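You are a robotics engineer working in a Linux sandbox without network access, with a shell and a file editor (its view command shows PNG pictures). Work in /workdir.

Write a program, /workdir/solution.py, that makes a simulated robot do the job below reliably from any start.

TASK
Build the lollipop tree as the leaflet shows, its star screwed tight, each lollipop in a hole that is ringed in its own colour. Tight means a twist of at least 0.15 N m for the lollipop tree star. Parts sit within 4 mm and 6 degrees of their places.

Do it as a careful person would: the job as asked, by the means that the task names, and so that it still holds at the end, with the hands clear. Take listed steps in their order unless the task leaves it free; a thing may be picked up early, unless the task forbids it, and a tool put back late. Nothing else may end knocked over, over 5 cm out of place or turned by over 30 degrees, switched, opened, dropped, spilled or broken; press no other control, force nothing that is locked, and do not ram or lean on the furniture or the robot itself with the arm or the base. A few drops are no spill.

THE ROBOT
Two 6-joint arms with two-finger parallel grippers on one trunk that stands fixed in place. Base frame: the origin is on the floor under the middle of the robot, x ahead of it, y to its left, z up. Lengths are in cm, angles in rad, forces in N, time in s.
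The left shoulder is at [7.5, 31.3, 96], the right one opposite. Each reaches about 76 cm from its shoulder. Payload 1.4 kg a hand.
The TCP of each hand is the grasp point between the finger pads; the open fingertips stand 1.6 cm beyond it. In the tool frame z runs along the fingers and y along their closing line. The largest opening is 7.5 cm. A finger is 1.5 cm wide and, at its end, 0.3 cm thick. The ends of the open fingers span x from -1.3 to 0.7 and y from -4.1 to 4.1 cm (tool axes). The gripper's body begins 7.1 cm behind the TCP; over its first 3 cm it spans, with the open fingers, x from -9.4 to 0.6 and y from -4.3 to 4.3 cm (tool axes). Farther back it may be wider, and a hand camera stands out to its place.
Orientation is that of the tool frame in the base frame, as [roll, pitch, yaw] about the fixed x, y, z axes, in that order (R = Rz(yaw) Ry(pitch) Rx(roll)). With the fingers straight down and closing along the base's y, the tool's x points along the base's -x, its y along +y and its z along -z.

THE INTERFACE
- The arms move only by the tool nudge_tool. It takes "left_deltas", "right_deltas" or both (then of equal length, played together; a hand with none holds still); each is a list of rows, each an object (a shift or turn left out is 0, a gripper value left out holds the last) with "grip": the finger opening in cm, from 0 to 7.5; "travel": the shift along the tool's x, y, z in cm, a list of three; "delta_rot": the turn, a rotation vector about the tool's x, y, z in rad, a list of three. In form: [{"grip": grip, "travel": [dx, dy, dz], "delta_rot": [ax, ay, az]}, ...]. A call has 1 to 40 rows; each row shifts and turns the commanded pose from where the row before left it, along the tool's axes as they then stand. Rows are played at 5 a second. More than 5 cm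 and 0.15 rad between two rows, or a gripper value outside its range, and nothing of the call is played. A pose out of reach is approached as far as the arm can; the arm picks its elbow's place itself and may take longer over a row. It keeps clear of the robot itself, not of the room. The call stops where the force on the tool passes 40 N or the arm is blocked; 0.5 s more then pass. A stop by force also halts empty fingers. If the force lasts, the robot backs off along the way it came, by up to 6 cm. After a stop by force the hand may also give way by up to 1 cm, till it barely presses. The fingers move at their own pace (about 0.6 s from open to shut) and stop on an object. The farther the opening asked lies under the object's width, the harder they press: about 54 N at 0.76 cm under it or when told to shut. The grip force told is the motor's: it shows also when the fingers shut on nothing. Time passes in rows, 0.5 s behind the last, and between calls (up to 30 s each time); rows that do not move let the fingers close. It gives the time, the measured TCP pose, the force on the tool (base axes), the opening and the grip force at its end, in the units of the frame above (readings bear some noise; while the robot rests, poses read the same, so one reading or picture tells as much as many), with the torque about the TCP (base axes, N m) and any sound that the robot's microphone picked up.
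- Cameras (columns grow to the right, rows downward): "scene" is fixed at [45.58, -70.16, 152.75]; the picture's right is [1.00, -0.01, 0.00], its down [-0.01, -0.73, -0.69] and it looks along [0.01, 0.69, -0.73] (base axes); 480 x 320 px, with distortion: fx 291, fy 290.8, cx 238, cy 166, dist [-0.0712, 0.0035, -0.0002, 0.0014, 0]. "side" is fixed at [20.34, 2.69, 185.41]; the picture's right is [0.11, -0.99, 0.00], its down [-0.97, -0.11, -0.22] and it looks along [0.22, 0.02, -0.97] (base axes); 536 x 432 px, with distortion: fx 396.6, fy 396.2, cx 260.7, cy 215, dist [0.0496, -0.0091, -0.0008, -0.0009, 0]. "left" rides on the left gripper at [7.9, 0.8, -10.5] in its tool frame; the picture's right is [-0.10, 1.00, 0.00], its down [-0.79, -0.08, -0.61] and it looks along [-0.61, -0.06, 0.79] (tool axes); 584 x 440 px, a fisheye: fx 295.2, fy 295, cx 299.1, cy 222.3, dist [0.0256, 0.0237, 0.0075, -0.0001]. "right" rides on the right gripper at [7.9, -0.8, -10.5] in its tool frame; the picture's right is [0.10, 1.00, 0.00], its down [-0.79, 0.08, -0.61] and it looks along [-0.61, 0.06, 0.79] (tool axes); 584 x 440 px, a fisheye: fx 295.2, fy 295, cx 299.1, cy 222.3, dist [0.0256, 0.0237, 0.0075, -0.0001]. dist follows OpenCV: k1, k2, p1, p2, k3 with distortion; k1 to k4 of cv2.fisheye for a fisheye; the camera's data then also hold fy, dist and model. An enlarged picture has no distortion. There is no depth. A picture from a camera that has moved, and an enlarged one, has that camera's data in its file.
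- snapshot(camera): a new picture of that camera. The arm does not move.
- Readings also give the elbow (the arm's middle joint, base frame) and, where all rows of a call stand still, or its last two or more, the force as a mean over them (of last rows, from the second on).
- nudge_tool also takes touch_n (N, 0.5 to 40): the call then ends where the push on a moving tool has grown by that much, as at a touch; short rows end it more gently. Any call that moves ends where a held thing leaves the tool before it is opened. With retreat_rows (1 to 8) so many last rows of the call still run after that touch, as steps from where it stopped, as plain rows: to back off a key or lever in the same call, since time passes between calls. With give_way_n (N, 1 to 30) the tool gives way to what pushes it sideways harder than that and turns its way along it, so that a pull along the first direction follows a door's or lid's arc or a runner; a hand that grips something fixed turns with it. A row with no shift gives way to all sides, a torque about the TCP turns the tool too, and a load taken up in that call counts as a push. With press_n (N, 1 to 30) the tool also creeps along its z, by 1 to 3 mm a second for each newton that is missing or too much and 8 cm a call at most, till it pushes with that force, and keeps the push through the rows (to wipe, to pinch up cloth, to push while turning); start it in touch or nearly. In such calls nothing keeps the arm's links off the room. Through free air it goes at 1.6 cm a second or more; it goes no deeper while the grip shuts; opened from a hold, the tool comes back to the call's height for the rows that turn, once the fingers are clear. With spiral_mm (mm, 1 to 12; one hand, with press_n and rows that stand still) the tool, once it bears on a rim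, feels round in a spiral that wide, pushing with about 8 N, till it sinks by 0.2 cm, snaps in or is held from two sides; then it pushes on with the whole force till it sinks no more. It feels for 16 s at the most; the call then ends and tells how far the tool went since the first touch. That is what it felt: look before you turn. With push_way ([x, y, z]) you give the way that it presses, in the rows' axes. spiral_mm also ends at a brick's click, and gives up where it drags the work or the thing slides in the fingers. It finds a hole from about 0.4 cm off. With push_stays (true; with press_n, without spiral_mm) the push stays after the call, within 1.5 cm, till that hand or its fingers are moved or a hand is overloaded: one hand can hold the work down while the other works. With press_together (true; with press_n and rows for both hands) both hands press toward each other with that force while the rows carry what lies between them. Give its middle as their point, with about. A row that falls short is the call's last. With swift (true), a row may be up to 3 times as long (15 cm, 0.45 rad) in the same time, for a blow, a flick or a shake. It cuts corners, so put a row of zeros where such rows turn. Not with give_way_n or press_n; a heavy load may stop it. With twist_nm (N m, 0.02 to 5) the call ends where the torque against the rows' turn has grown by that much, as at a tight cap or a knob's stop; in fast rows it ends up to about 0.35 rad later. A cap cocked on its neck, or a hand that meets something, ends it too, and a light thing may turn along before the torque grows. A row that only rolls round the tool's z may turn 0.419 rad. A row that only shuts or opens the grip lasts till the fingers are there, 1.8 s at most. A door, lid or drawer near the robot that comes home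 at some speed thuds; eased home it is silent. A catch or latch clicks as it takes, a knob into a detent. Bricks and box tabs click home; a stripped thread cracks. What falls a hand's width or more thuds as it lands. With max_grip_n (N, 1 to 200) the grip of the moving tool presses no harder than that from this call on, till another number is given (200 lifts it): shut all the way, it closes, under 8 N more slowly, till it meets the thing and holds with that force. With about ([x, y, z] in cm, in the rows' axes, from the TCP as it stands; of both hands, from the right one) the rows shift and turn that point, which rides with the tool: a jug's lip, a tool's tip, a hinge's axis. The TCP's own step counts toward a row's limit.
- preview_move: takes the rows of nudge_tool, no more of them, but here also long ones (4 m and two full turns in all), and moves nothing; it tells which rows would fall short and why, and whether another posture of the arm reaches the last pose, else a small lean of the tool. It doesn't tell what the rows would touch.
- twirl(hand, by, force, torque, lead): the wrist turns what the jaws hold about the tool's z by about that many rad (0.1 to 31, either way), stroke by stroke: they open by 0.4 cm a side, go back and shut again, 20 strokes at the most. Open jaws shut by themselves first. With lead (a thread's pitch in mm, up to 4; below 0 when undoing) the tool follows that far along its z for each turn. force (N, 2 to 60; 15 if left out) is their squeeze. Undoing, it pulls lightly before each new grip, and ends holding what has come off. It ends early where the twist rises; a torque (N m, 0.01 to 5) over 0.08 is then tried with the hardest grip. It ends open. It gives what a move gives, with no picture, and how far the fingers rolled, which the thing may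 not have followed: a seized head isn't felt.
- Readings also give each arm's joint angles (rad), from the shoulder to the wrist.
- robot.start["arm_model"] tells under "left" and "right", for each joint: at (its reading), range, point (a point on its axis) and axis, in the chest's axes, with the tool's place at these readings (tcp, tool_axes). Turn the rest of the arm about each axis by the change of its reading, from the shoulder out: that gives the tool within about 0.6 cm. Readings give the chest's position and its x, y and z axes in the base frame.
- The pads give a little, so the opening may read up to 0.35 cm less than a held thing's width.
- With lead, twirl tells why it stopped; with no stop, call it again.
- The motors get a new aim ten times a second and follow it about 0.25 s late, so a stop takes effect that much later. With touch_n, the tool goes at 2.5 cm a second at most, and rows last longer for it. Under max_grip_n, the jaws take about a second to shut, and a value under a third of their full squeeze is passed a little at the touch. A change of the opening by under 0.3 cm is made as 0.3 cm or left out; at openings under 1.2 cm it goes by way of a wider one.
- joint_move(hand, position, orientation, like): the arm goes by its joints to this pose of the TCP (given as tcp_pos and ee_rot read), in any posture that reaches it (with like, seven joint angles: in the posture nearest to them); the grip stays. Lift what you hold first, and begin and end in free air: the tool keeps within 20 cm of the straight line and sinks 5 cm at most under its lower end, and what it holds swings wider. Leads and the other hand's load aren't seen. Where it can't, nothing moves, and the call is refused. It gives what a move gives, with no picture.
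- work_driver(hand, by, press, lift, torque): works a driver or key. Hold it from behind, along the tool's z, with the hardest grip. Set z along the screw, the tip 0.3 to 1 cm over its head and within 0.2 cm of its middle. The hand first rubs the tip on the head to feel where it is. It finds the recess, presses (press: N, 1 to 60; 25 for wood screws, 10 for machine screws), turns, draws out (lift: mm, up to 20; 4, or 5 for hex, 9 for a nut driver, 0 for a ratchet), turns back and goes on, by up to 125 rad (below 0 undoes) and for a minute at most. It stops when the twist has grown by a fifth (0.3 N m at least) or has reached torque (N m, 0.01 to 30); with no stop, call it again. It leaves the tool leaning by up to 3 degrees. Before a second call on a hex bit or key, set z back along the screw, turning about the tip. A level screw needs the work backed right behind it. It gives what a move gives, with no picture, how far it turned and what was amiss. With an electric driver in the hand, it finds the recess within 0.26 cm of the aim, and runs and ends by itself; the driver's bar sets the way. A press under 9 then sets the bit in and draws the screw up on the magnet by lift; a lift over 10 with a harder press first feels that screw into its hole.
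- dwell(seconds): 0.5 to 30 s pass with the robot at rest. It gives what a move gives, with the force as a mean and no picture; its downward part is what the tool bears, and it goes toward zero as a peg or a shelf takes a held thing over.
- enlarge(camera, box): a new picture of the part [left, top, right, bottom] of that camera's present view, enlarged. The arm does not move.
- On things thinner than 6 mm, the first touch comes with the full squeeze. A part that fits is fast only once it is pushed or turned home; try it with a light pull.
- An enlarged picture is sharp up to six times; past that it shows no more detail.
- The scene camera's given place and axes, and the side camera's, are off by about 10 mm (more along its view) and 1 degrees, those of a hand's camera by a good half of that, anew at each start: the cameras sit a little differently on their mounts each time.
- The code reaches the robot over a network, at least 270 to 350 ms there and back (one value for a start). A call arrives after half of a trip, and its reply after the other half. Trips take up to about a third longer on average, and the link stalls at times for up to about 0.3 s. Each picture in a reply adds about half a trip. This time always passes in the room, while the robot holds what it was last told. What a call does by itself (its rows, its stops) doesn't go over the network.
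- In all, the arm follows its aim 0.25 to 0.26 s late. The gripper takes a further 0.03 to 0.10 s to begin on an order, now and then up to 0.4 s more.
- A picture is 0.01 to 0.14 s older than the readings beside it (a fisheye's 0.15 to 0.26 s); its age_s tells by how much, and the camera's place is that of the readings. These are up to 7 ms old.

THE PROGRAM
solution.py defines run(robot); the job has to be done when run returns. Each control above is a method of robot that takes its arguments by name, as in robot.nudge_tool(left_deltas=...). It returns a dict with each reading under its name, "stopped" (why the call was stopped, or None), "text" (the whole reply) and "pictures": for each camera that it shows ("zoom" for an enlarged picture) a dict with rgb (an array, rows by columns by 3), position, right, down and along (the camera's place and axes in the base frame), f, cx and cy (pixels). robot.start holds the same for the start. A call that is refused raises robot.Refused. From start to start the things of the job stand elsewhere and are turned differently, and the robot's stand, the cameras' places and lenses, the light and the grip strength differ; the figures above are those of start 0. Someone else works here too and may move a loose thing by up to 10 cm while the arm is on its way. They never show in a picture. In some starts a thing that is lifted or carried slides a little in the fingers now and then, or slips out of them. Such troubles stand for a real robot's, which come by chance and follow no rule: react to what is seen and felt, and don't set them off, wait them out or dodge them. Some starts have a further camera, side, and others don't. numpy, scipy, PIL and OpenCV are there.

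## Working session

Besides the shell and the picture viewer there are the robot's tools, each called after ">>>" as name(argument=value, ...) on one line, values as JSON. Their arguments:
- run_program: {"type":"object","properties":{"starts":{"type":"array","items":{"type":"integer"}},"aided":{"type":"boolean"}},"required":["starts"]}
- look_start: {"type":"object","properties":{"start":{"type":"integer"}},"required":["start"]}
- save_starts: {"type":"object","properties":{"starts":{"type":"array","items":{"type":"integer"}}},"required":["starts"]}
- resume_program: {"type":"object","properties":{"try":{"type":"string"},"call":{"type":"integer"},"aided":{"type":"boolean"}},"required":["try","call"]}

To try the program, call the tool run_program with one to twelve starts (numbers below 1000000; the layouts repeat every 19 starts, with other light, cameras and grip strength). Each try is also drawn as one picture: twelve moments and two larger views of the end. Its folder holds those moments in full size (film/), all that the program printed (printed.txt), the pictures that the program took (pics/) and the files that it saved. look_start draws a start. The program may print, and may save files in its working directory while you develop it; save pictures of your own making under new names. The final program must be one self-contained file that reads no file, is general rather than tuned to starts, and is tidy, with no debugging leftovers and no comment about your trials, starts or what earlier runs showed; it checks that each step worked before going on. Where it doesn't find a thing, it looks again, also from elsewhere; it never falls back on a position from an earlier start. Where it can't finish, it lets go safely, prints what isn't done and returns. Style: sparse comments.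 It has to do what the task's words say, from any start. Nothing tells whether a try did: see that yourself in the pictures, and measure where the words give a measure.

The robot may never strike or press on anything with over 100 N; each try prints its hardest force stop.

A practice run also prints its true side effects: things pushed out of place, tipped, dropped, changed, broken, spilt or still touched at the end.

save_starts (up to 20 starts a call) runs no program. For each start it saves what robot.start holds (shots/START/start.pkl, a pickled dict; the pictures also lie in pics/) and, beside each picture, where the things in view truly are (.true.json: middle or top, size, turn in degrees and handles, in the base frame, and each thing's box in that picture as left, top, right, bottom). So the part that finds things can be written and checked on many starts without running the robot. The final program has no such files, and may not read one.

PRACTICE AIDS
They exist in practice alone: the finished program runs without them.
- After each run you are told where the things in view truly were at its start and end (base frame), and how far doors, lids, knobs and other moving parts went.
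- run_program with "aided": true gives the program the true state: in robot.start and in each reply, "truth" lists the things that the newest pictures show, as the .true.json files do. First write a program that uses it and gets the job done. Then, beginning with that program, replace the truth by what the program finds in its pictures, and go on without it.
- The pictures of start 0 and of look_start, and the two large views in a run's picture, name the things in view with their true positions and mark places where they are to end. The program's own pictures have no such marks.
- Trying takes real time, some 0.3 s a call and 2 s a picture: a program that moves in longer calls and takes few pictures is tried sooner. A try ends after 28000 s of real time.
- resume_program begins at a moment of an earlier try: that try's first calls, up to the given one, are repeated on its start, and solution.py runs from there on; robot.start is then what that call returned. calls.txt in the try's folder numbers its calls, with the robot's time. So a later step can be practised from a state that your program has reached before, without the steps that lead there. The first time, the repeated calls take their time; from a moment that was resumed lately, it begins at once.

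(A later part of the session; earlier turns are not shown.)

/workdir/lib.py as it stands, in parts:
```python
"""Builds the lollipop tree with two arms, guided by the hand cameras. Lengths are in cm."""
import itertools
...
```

```bash
cd /workdir
cat > sm.sh <<'EOF'
#!/bin/bash
# sm.sh RUN : short story of a run
grep -E "^[0-9]+ (pick|hand over|set aside|TROUBLE|FURTHER|FILLED|OPEN|GONE|stroke)|  stop|  found|  bound|no route|  base|  cut" runs/$1/log.txt | cut -c1-${2:-150}
EOF
chmod +x sm.sh; ./sm.sh 049_start6; echo; ./sm.sh 049_start16
```

```text
89    no route left [ 0.12  0.01  1.93  1.21  0.46 -1.67] [ 0.35 -0.45  1.95  1.2   0.    0.  ] [ 2.13 -1.  ]
89    no route left [ 0.12  0.01  1.93  1.21  0.46 -1.67] [ 0.35 -0.45  1.95  1.2   0.    0.  ] [ 2.13 -1.  ]
89    no route right [-0.34 -0.45  1.96  1.19 -0.   -0.  ] [-0.65  0.36  1.62  1.38  0.34  0.64] [-1.   2.6]
89    no route left [ 0.12  0.01  1.93  1.21  0.46 -1.67] [ 0.35 -0.45  1.95  1.2   0.    0.  ] [ 2.13 -1.  ]
89    no route right [-0.34 -0.45  1.96  1.19 -0.   -0.  ] [-0.07  0.07  1.82  1.05  0.03  0.46] [-1.    2.79]
89    no route left [ 0.12  0.01  1.93  1.21  0.46 -1.67] [ 0.35 -0.45  1.95  1.2   0.    0.  ] [ 2.13 -1.  ]
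89    no route right [-0.34 -0.45  1.96  1.19 -0.   -0.  ] [ 0.23 -0.12  2.05  1.16  0.11 -0.91] [-1.   1.8]
89    no route left [ 0.12  0.01  1.93  1.21  0.46 -1.67] [ 0.35 -0.45  1.95  1.2   0.    0.  ] [ 2.13 -1.  ]
89    no route right [-0.34 -0.45  1.96  1.19 -0.   -0.  ] [-0.32  0.    1.98  1.13  0.54  0.24] [-1.    2.29]
89    no route left [ 0.12  0.01  1.93  1.21  0.46 -1.67] [ 0.35 -0.45  1.95  1.2   0.    0.  ] [ 2.13 -1.  ]
89    no route right [-0.34 -0.45  1.96  1.19 -0.   -0.  ] [-0.31  0.21  1.59  1.26  0.06  1.07] [-1.   2.7]
89    no route left [ 0.12  0.01  1.93  1.21  0.46 -1.67] [ 0.35 -0.45  1.95  1.2   0.    0.  ] [ 2.13 -1.  ]
89    no route right [-0.34 -0.45  1.96  1.19 -0.   -0.  ] [-0.66 -0.07  2.25  0.56  0.66  1.58] [-1.    1.95]
89    no route left [ 0.12  0.01  1.93  1.21  0.46 -1.67] [ 0.35 -0.45  1.95  1.2   0.    0.  ] [ 2.13 -1.  ]
89    no route right [-0.34 -0.45  1.96  1.19 -0.   -0.  ] [ 0.19 -0.21  2.14  0.66 -0.08 -0.9 ] [-1.    2.08]
89    no route left [ 0.12  0.01  1.93  1.21  0.46 -1.67] [ 0.35 -0.45  1.95  1.2   0.    0.  ] [ 2.13 -1.  ]
89    no route right [-0.34 -0.45  1.96  1.19 -0.   -0.  ] [ 0.23  0.12  1.76  0.82 -0.23 -1.3 ] [-1.    1.66]
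89 pick trunk 0.59 left shaft [33.2  25.22 77.05] axis in tool [-0.5   0.   -0.87] 2.98 127.7
124 FILLED trunk [0. 0. 0.] 207.3
124 pick tier 2.4 left hub [21.53 41.78 75.63] axis in tool [-0.  0. -1.] 4.9 207.3
154 FILLED tier [ 0.    0.   10.75] 252.6
154 pick bead 2.33 left side [ 26.96 -11.66  75.45] axis in tool [-0.17  0.   -0.98] 4.4 252.6
177 FILLED bead [ 0.    0.   14.35] 286.0
201    no route left [-0.05  0.75  1.38  1.02  0.7   1.5 ] [ 0.35 -0.45  1.95  1.2   0.    0.  ] [ 3. -1.]
201    no route left [-0.05  0.75  1.38  1.02  0.7   1.5 ] [ 0.35 -0.45  1.95  1.2   0.    0.  ] [ 3. -1.]
201    no route right [-0.34 -0.45  1.96  1.19 -0.   -0.  ] [-0.07  0.28  1.98  0.82  0.73  0.98] [-1.  3.]
201    no route left [-0.05  0.75  1.38  1.02  0.7   1.5 ] [ 0.35 -0.45  1.95  1.2   0.    0.  ] [ 3. -1.]
201    no route right [-0.34 -0.45  1.96  1.19 -0.   -0.  ] [ 0.52  0.49  1.54  1.18 -0.14 -0.01] [-1.  3.]
201    no route left [-0.05  0.75  1.38  1.02  0.7   1.5 ] [ 0.35 -0.45  1.95  1.2   0.    0.  ] [ 3. -1.]
201    no route right [-0.34 -0.45  1.96  1.19 -0.   -0.  ] [ 0.44  0.54  1.67  1.22 -0.2  -0.14] [-1.  3.]
201    no route left [-0.05  0.75  1.38  1.02  0.7   1.5 ] [ 0.35 -0.45  1.95  1.2   0.    0.  ] [ 3. -1.]
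201    no route right [-0.34 -0.45  1.96  1.19 -0.   -0.  ] [ 0.54  0.43  1.65  1.15 -0.49 -0.08] [-1.  3.]
203    no route right [-0.34 -0.45  1.96  1.19 -0.   -0.  ] [0.17 0.36 1.68 0.98 0.18 0.53] [-1.  3.]
203    no route right [-0.34 -0.45  1.96  1.19 -0.   -0.  ] [ 0.26  0.33  1.83  0.92 -0.    0.23] [-1.  3.]
203    no route right [-0.34 -0.45  1.96  1.19 -0.   -0.  ] [ 0.81 -0.12  2.49  0.36 -0.52 -1.35] [-1.  3.]
203    no route right [-0.34 -0.45  1.96  1.19 -0.   -0.  ] [ 0.57  0.35  1.56  1.21 -0.25 -0.69] [-1.  3.]
203 OPEN star [ 0.    0.   14.35] 339.0
203    no route left [ 0.34 -0.44  1.94  1.2   0.01  0.01] [ 0.51  0.39  1.87  1.08 -0.61 -0.6 ] [-1.  3.]
224    no route left [-0.36  0.63  1.5   1.4   0.07  0.06] [ 0.35 -0.45  1.95  1.2   0.    0.  ] [ 2.93 -1.  ]
224    no route left [-0.36  0.63  1.5   1.4   0.07  0.06] [ 0.35 -0.45  1.95  1.2   0.    0.  ] [ 2.93 -1.  ]
224    no route right [-0.34 -0.45  1.96  1.19 -0.   -0.  ] [0.42 0.67 1.33 1.41 0.11 0.47] [-1.  3.]
224    no route left [-0.36  0.63  1.5   1.4   0.07  0.06] [ 0.35 -0.45  1.95  1.2   0.    0.  ] [ 2.93 -1.  ]
224    no route right [-0.34 -0.45  1.96  1.19 -0.   -0.  ] [ 0.51  0.71  1.41  1.36 -0.27 -0.57] [-1.  3.]
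224    no route left [-0.36  0.63  1.5   1.4   0.07  0.06] [ 0.35 -0.45  1.95  1.2   0.    0.  ] [ 2.93 -1.  ]
224    no route right [-0.34 -0.45  1.96  1.19 -0.   -0.  ] [0.22 0.54 1.63 1.12 0.4  0.89] [-1.  3.]
224    no route left [-0.36  0.63  1.5   1.4   0.07  0.06] [ 0.35 -0.45  1.95  1.2   0.    0.  ] [ 2.93 -1.  ]
224    no route right [-0.34 -0.45  1.96  1.19 -0.   -0.  ] [-0.12  0.45  1.86  1.15  0.33  1.09] [-1.  3.]
224    no route left [-0.36  0.63  1.5   1.4   0.07  0.06] [ 0.35 -0.45  1.95  1.2   0.    0.  ] [ 2.93 -1.  ]
224    no route right [-0.34 -0.45  1.96  1.19 -0.   -0.  ] [-0.1   0.51  1.76  1.16  0.59  1.31] [-1.    2.28]
224    no route left [-0.36  0.63  1.5   1.4   0.07  0.06] [ 0.35 -0.45  1.95  1.2   0.    0.  ] [ 2.93 -1.  ]
224    no route right [-0.34 -0.45  1.96  1.19 -0.   -0.  ] [0.07 0.22 1.96 0.87 0.12 0.62] [-1.  3.]
224    no route left [-0.36  0.63  1.5   1.4   0.07  0.06] [ 0.35 -0.45  1.95  1.2   0.    0.  ] [ 2.93 -1.  ]
224    no route right [-0.34 -0.45  1.96  1.19 -0.   -0.  ] [-0.1  -0.07  2.42  0.33  0.67  1.43] [-1.  3.]
224    no route left [-0.36  0.63  1.5   1.4   0.07  0.06] [ 0.35 -0.45  1.95  1.2   0.    0.  ] [ 2.93 -1.  ]
224    no route right [-0.34 -0.45  1.96  1.19 -0.   -0.  ] [ 0.59  0.48  1.92  1.01 -0.46 -0.96] [-1.    2.31]
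224 OPEN star [ 0.    0.   14.35] 380.7
224    no route left [-0.36  0.63  1.5   1.4   0.07  0.06] [ 0.35 -0.45  1.95  1.2   0.    0.  ] [ 2.93 -1.  ]
224    no route left [-0.36  0.63  1.5   1.4   0.07  0.06] [ 0.35 -0.45  1.95  1.2   0.    0.  ] [ 2.93 -1.  ]

94    no route right [-0.35 -0.45  1.95  1.2   0.   -0.01] [ 0.12  0.19  1.75  0.85 -0.14 -1.57] [-1.  3.]
94    no route right [-0.35 -0.45  1.95  1.2   0.   -0.01] [ 0.04  0.14  1.79  0.8  -0.05 -1.05] [-1.    2.62]
112    no route right [-0.18  0.08  1.84  1.41  0.07 -1.66] [-0.35 -0.45  1.95  1.2   0.    0.  ] [ 2.46 -1.  ]
112 pick trunk 0.59 left shaft [33.04 20.32 77.1 ] axis in tool [-0.5   0.   -0.87] 2.98 169.3
112    no route right [-0.18  0.08  1.84  1.41  0.07 -1.66] [-0.35 -0.45  1.95  1.2   0.    0.  ] [ 3. -1.]
124    no route right [-0.18  0.08  1.84  1.41  0.07 -1.66] [-0.35 -0.45  1.95  1.2   0.    0.  ] [ 3. -1.]
140 FILLED trunk [0. 0. 0.] 239.0
140 pick tier 1.19 left hub [33.13 31.64 75.53] axis in tool [-0.34  0.   -0.94] 4.9 239.0
140    no route right [-0.18  0.08  1.84  1.41  0.07 -1.66] [-0.35 -0.45  1.95  1.2   0.    0.  ] [ 3. -1.]
151    no route right [-0.18  0.08  1.84  1.41  0.07 -1.66] [-0.35 -0.45  1.95  1.2   0.    0.  ] [ 3. -1.]
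167 FILLED tier [ 0.    0.   10.75] 281.2
167 pick bead 2.42 left side [ 33.   -15.73  75.49] axis in tool [-0.34  0.   -0.94] 4.4 281.2
167    no route right [-0.18  0.08  1.84  1.41  0.07 -1.66] [-0.35 -0.45  1.95  1.2   0.    0.  ] [ 3. -1.]
180    no route right [-0.18  0.08  1.84  1.41  0.07 -1.66] [-0.35 -0.45  1.95  1.2   0.    0.  ] [ 3. -1.]
191 FILLED bead [ 0.    0.   14.35] 318.1
191 pick star 6.71 right hub [ 49.84 -39.88  77.11] axis in tool [ 0.97  0.   -0.26] 4.25 318.1
205 hand over star to left plate axis in tool [-0.87  0.   -0.5 ] [ 46.71 -18.69  89.72] 341.8
221    no route right [ 0.29  0.72  1.    1.37  0.02 -0.35] [-0.35 -0.45  1.95  1.2   0.    0.  ] [ 2.55 -1.  ]
221    no route right [ 0.29  0.72  1.    1.37  0.02 -0.35] [-0.35 -0.45  1.95  1.2   0.    0.  ] [ 2.55 -1.  ]
234    no route right [ 0.29  0.72  1.    1.37  0.02 -0.35] [-0.35 -0.45  1.95  1.2   0.    0.  ] [ 3. -1.]
237 stroke left 6 [ 0.17 -0.07 13.84] 396.8
248 stroke right 13 [ 0.05  0.04 13.83] 416.7
257    no route right [ 0.98  0.69  0.94  1.32 -0.8   1.3 ] [-0.35 -0.45  1.95  1.2   0.    0.  ] [ 2.95 -1.  ]
261 TROUBLE Trouble('the left arm finds no way')
261 pick star 0.94 left plate [43.64  2.38 91.52] axis in tool [-0.87  0.   -0.5 ] 2.72 433.4
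261    no route right [ 0.98  0.69  0.94  1.32 -0.8   1.3 ] [-0.35 -0.45  1.95  1.2   0.    0.  ] [ 2.95 -1.  ]
265 pick star 4.13 left hub [43.64  2.38 91.52] axis in tool [-0.97  0.   -0.26] 4.25 433.4
265    no route right [ 0.98  0.69  0.94  1.32 -0.8   1.3 ] [-0.35 -0.45  1.95  1.2   0.    0.  ] [ 2.95 -1.  ]
265    no route right [ 0.98  0.69  0.94  1.32 -0.8   1.3 ] [-0.35 -0.45  1.95  1.2   0.    0.  ] [ 2.95 -1.  ]
265    no route left [ 0.35 -0.45  1.95  1.2  -0.    0.  ] [-0.95  0.05  2.49 -0.58  0.73 -0.35] [-1.   -1.12]
265 pick star 5.57 left plate [43.64  2.38 91.52] axis in tool [-0.5   0.   -0.87] 2.72 433.4
265    no route right [ 0.98  0.69  0.94  1.32 -0.8   1.3 ] [-0.35 -0.45  1.95  1.2   0.    0.  ] [ 2.95 -1.  ]
269 pick star 5.91 left hub [43.64  2.38 91.52] axis in tool [-0.87  0.   -0.5 ] 4.25 433.4
269    no route right [ 0.98  0.69  0.94  1.32 -0.8   1.3 ] [-0.35 -0.45  1.95  1.2   0.    0.  ] [ 2.95 -1.  ]
273 TROUBLE Trouble('the star was missed')
273 pick star 7.85 left hub [43.64  2.38 91.52] axis in tool [ 0.97  0.   -0.26] 4.25 433.4
273    no route right [ 0.98  0.69  0.94  1.32 -0.8   1.3 ] [-0.35 -0.45  1.95  1.2   0.    0.  ] [ 2.95 -1.  ]
284 hand over star to right plate axis in tool [-0.87  0.   -0.5 ] [33.67 22.71 87.77] 473.1
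284    no route right [ 0.98  0.69  0.94  1.32 -0.8   1.3 ] [-0.35 -0.45  1.95  1.2   0.    0.  ] [ 0.54 -1.  ]
310 TROUBLE Shifted('the tree is not where it was')
310    no route right [ 0.44  0.68  1.09  1.11  1.03 -1.26] [-0.35 -0.45  1.95  1.2   0.    0.  ] [ 1.84 -1.  ]
324    base [0.09 0.   0.09] [ 0.03  0.02 -0.13] 21
329 TROUBLE Shifted('the tree is not where it was')
329    no route right [ 0.45  0.64  1.14  1.05  1.01 -1.22] [-0.35 -0.45  1.95  1.2   0.    0.  ] [ 2. -1.]
343    base [-0.09 -0.1   0.06] [ 0.09 -0.04 -0.47] 23
348 TROUBLE Shifted('the tree is not where it was')
348    no route right [ 0.45  0.67  1.1   1.1   1.01 -1.26] [-0.35 -0.45  1.95  1.2   0.    0.  ] [ 1.89 -1.  ]
362    base [ 0.11  0.04 -0.01] [-0.08 -0.04  0.47] 21
367 TROUBLE Shifted('the tree is not where it was')
367    no route right [ 0.46  0.56  1.28  0.87  0.96 -1.06] [-0.35 -0.45  1.95  1.2   0.    0.  ] [ 1.93 -1.  ]
381    base [-0.1  -0.08 -0.07] [-0.05  0.04 -0.16] 17
381 set aside star [29.58  8.89 75.56] [0. 0. 1.] 0.93
388    stop right stopped in row 6 (right hand): the held thing left the tool; the commanded pose is now the measured one [27.94  5.91 84.18] [ 0.2  0
388 OPEN star [ 0.    0.   14.35] 654.6
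388 pick star 1.04 left plate [30.4  10.76 79.67] axis in tool [-0.77  0.   -0.64] 2.72 654.6
388    no route right [ 0.97  0.33  2.57 -0.87  0.15 -0.07] [-0.35 -0.45  1.95  1.2   0.    0.  ] [ 1.4 -1. ]
390    stop left stopped in row 1 (right hand): the held thing left the tool; the commanded pose is now the measured one [ 25.55  37.   103.52] [-2.1 
394 TROUBLE Lost('the star got lost')
394    no route right [ 0.97  0.33  2.57 -0.87  0.15 -0.07] [-0.35 -0.45  1.95  1.2   0.    0.  ] [ 1.59 -1.  ]
406    no route right [ 0.97  0.33  2.57 -0.87  0.15 -0.07] [-0.35 -0.45  1.95  1.2   0.    0.  ] [ 1.59 -1.  ]
456 OPEN star [ 0.    0.   14.35] 756.8
456    no route right [-0.58  0.6   1.65  1.09  0.42 -0.05] [-0.35 -0.45  1.95  1.2   0.    0.  ] [ 3. -1.]
456    no route right [-0.58  0.6   1.65  1.09  0.42 -0.05] [-0.35 -0.45  1.95  1.2   0.    0.  ] [ 3. -1.]
```

```bash
cd /workdir && for s in 1 9; do echo == $s; grep -E "TROUBLE|FURTHER|OPEN|GONE|  stop|set aside|  found|  bound|no route|  base" runs/049_start$s/log.txt | cut -c1-170; grep -E "LEAN" runs/049_start$s/log.txt | sed -E 's/ +/ /g; s/lollipop//; s/truth \(\[[^]]*\],/t/; s/, -?[0-9.]+\)//' | cut -c1-60 | paste - - ; grep SEEN runs/049_start$s/log.txt | tail -14 | sed -E 's/ +/ /g; s/truth \(\[[^]]*\],/t/; s/, -?[0-9.]+\)//' | paste - -; done
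```

```text
== 1
471    base [-0.01 -0.02  0.07] [-0.11 -0.39 -0.22] 27
817 TROUBLE Lost('the blue lollipop got lost')
831    found blue lollipop [38.65 -1.   78.74] [-0.26  0.86  0.44]
898 TROUBLE Trouble('the orange lollipop has turned in the hand')
967 TROUBLE Trouble('the purple lollipop has turned in the hand')
980 TROUBLE Trouble('the purple lollipop has turned in the hand')
993 OPEN red [-8.8  0.   0. ] 1647.1
1013    stop left stopped in row 15 (left hand): the force on the tool passed its limit at 40 N (the readings are from after the stop); the commanded pose is  [50.75 -0.5
1030 TROUBLE Trouble('the red lollipop was not passed on')
1047 TROUBLE Trouble('the red lollipop was not passed on')
1063 TROUBLE Trouble('the red lollipop was not passed on')
1080 TROUBLE Trouble('the red lollipop was not passed on')
1100 TROUBLE Trouble('the red lollipop was not passed on')
1106 TROUBLE Trouble('the right arm finds no way')
1106 set aside red lollipop [ 36.64 -22.17  76.73] [0.18 0.97 0.14] 1.48
1111 OPEN red [-8.8  0.   0. ] 1864.4
1158 TROUBLE Lost('the red lollipop got lost')
1160 set aside red lollipop [30.52 -6.3  79.78] [ 0.08 -0.81  0.58] 19.02
1165 FURTHER Lost('the red lollipop got lost')
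1171 TROUBLE Lost('the red lollipop got lost')
1183    found red lollipop [30.5  -7.28 76.69] [ 0.05 -0.8  -0.6 ]
520 LEAN red  [ 0.64 -0.73 5.8 ] t 8 880.9	537 LEAN red  [ 0.62 -0.01 5.8 ] t 6 903.0
584 LEAN purple  [0.62 0.12 5.8 ] t 5 984.9	613 LEAN orange  [0.69 0.2 5.8 ] t 6 1029.9
675 LEAN blue  [0.58 0.56 5.8 ] t 7 1134.6	691 LEAN blue  [0.58 0.08 5.8 ] t 5 1155.1
716 LEAN green  [ 0.66 -0.16 5.8 ] t 5 1191.8	746 LEAN green  [ 0.66 -0.1 5.8 ] t 5 1241.1
859 LEAN blue  [ 0.25 -0.01 5.79] t 5 1434.0	910 LEAN orange  [0.54 0.65 5.8 ] t 7 1517.6
929 LEAN orange  [0.55 0.01 5.8 ] t 5 1545.1	993 LEAN purple  [ 0.68 -0.14 5.8 ] t 6 1647.1
1227 LEAN red  [ 0.6 -0.05 5.8 ] t 5 2080.0	1268 LEAN pink  [-0.6 0.16 5.92] t 5 2168.5
1311 LEAN pink  [-0.54 -0.15 5.92] t 7 2234.5	1350 LEAN pink  [-0.32 0.75 5.92] t 9 2307.1
1401 LEAN pink  [-0.67 0.06 5.92] t 6 2388.1	1432 LEAN pink  [-0.15 0.7 5.92] t 6 2465.5
1449 LEAN pink  [-0.61 0.12 5.92] t 6 2492.4	1466 LEAN pink  [-0.6 -0.05 5.92] t 6 2516.4
1502 LEAN pink  [-0.76 -0.18 5.92] t 6 2604.5	
1516 SEEN red [8.8 0. 0. ] [ 0.67 -0.08 5.8 ] t 6	1516 SEEN purple [7.12 5.17 0. ] [0.62 0.26 5.8 ] t 6
1516 SEEN orange [ 7.12 -5.17 0. ] [0.66 0.09 5.8 ] t 6	1516 SEEN blue [2.72 8.37 0. ] [0.57 0.28 5.8 ] t 5
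1516 SEEN green [ 2.72 -8.37 0. ] [ 0.74 -0.15 5.8 ] t 6	1516 SEEN green [-2.72 8.37 0. ] [0.61 0.02 5.8 ] t 5
1516 SEEN blue [-2.72 -8.37 0. ] [ 0.66 -0.1 5.8 ] t 5	1516 SEEN orange [-7.12 5.17 0. ] [ 0.6 -0.01 5.8 ] t 5
1516 SEEN purple [-7.12 -5.17 0. ] [ 0.77 -0.19 5.8 ] t 6	1516 SEEN red [-8.8 0. 0. ] [ 0.64 -0.06 5.8 ] t 5
1516 SEEN pink [3.25 3.25 9.6 ] [-0.3 0.66 5.92] t 6	1516 SEEN pink [ 3.25 -3.25 9.6 ] [-0.54 0.25 5.92] t 6
1516 SEEN pink [-3.25 3.25 9.6 ] [-0.69 0.03 5.92] t 6	1516 SEEN pink [-3.25 -3.25 9.6 ] [-0.69 -0.16 5.92] t 6
== 9
447    base [ 0.05  0.07 -0.03] [ 0.15 -0.03  0.02] 20
604 TROUBLE Trouble('the left arm finds no way')
621 TROUBLE Trouble('the green lollipop was not passed on')
642 TROUBLE Trouble('the green lollipop was not passed on')
663 TROUBLE Trouble('the green lollipop was not passed on')
685 TROUBLE Trouble('the green lollipop was not passed on')
704 TROUBLE Trouble('the green lollipop was not passed on')
706 set aside green lollipop [30.46 34.53 77.05] [0.24 0.96 0.14] 1.54
711 OPEN green [ 2.72 -8.37  0.  ] 1148.0
717 TROUBLE Lost('the green lollipop got lost')
729    found green lollipop [31.7  39.35 76.99] [-0.2  -0.96  0.18]
877 TROUBLE Trouble('the right arm finds no way')
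1458 TROUBLE Lost('the red lollipop got lost')
1562    found red lollipop [33.1   1.63 84.19] [ 0.09 -0.29  0.95]
1588    found red lollipop [33.1   1.45 83.73] [ 0.09 -0.3   0.95]
1614    found red lollipop [33.11  1.39 83.67] [0. 0. 1.]
1614    found red lollipop [50.87  0.55 83.6 ] [-0.39  0.03  0.92]
1614 OPEN red [8.8 0.  0. ] 2607.5
494 LEAN red  [ 0.07 -0.55 5.8 ] t 5 838.0	524 LEAN purple  [ 0.42 -0.12 5.8 ] t 3 882.8
552 LEAN orange  [0.58 0.16 5.8 ] t 5 926.5	586 LEAN blue  [0.59 0.05 5.8 ] t 5 977.9
754 LEAN green  [0.11 0.06 5.79] t 5 1216.4	800 LEAN blue  [ 0.62 -0.01 5.8 ] t 6 1289.5
831 LEAN orange  [0.53 0.04 5.8 ] t 5 1337.0	859 LEAN purple  [0.34 0.04 5.79] t 5 1382.8
910 LEAN red  [0.59 0.03 5.8 ] t 5 1468.3	974 LEAN green  [ 0.57 -0.58 5.79] t 8 1575.0
990 LEAN green  [ 0.62 -0.09 5.8 ] t 6 1596.4	1034 LEAN pink  [-0.64 -0.08 5.92] t 5 1683.6
1066 LEAN pink  [-0.72 0.12 5.92] t 6 1731.5	1136 LEAN pink  [-0.53 0.03 5.92] t 7 1844.9
1185 LEAN pink  [-0.5 0.61 5.92] t 7 1921.9	1217 LEAN orange  [0.6 0.17 5.8 ] t 5 1985.8
1237 LEAN pink  [-0.56 0. 5.92] t 5 2013.5	1255 LEAN pink  [-0.78 0.61 5.92] t 9 2040.4
1270 LEAN pink  [-0.79 0.58 5.92] t 9 2059.1	1284 LEAN pink  [-0.79 0.61 5.92] t 9 2076.1
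1298 LEAN pink  [-0.78 0.3 5.92] t 7 2093.6	1313 LEAN pink  [-0.57 -0.07 5.92] t 5 2114.0
1344 LEAN red  [0.56 0.1 5.8 ] t 5 2182.7	1363 LEAN pink  [-0.12 0.76 5.92] t 6 2212.6
1380 LEAN pink  [-0.79 0.6 5.92] t 9 2237.6	1394 LEAN pink  [-0.79 0.58 5.92] t 9 2254.8
1408 LEAN pink  [-0.79 0.6 5.92] t 9 2272.5	1421 LEAN pink  [-0.79 0.61 5.92] t 9 2289.6
1438 LEAN pink  [-0.6 -0.02 5.92] t 7 2313.8	1474 LEAN orange  [0.58 0.67 5.8 ] t 8 2394.7
1487 LEAN orange  [0.5 0.23 5.8 ] t 4 2411.2	1503 LEAN blue  [0.59 0.18 5.8 ] t 5 2433.5
1520 LEAN pink  [-0.04 0.78 5.92] t 6 2457.9	1537 LEAN pink  [-0.78 0.26 5.92] t 7 2483.6
1550 LEAN pink  [-0.55 -0.02 5.92] t 5 2502.8	1649 LEAN red  [0.59 0.32 5.8 ] t 5 2664.1
1663 LEAN red  [0.53 0.33 5.8 ] t 5 2683.2	1679 LEAN red  [0.59 0.39 5.8 ] t 5 2703.8
1694 LEAN red  [ 0.64 -0.07 5.8 ] t 5 2724.1	1724 LEAN red  [0.47 0.65 5.8 ] t 6 2800.4
1741 LEAN red  [0.04 0.55 5.8 ] t 5 2828.2	1757 LEAN orange  [0.57 0.09 5.8 ] t 5 2856.3
1774 LEAN pink  [-0.41 0.03 5.92] t 2 2884.3	1791 LEAN pink  [-0.77 -0.07 5.92] t 6 2909.1
1808 LEAN pink  [-0.64 -0.05 5.92] t 7 2933.6	
1710 SEEN red [8.8 0. 0. ] [ 0.59 -0.31 5.8 ] t 5	1710 SEEN purple [7.12 5.17 0. ] [0.66 0.08 5.8 ] t 6
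1710 SEEN orange [ 7.12 -5.17 0. ] [0.55 0.03 5.8 ] t 5	1710 SEEN blue [2.72 8.37 0. ] [0.62 0.23 5.8 ] t 6
1710 SEEN green [ 2.72 -8.37 0. ] [0.68 0.01 5.8 ] t 6	1710 SEEN green [-2.72 8.37 0. ] [0.62 0.12 5.8 ] t 5
1710 SEEN blue [-2.72 -8.37 0. ] [0.7 0.3 5.8] t 6	1710 SEEN orange [-7.12 5.17 0. ] [ 0.61 -0.33 5.8 ] t 6
1710 SEEN purple [-7.12 -5.17 0. ] [0.67 0.2 5.8 ] t 5	1710 SEEN red [-8.8 0. 0. ] [0.62 0.14 5.8 ] t 5
1710 SEEN pink [3.25 3.25 9.6 ] [0.72 0.81 5.92] t 9	1710 SEEN pink [ 3.25 -3.25 9.6 ] [-0.73 0.71 5.92] t 9
1710 SEEN pink [-3.25 3.25 9.6 ] [-0.72 0.67 5.92] t 5	1710 SEEN pink [-3.25 -3.25 9.6 ] [-0.59 -0.12 5.92] t 5
```

```bash
cd /workdir; ls; wc -l dev/*
```

```text
R0.pkl
R1.pkl
a.png
b.png
balls0.pkl
balls1.pkl
build.sh
cal
conv.py
dev
dev_ctx4
dev_ctx6
ed.py
kin.py
land.pkl
lg.sh
lib.py
lol.pkl
m0.png
m1.png
mkst.py
mont.py
mt.py
o0.txt
o1.txt
o2.txt
pics
res.pkl
rings.pkl
runs
sh.py
shots
slide.pkl
sm.sh
solution.py
st
start0
sv
t.py
t1.py
t10.py
t11.py
t12.py
t13.py
t2.py
t3.py
t4.py
t5.py
t6.py
t7.py
t8.py
t9.py
tl.py
    60 dev/dbg.py
     9 dev/e1.py
    48 dev/e2.py
     2 dev/e3.py
    18 dev/e4.py
    13 dev/e5.py
    23 dev/e6.py
    21 dev/e7.py
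     6 dev/e8.py
    10 dev/e9.py
   244 dev/p1.py
   112 dev/p2.py
    51 dev/p2a.py
   181 dev/p2b.py
   300 dev/p2c.py
   175 dev/p3.py
   195 dev/p4.py
   204 dev/p5.py
   226 dev/p6.py
   201 dev/p7.py
   199 dev/p8.py
    65 dev/p8a.py
    63 dev/p8b.py
   204 dev/p9.py
    87 dev/x0.py
   103 dev/x1.py
  2820 total
```

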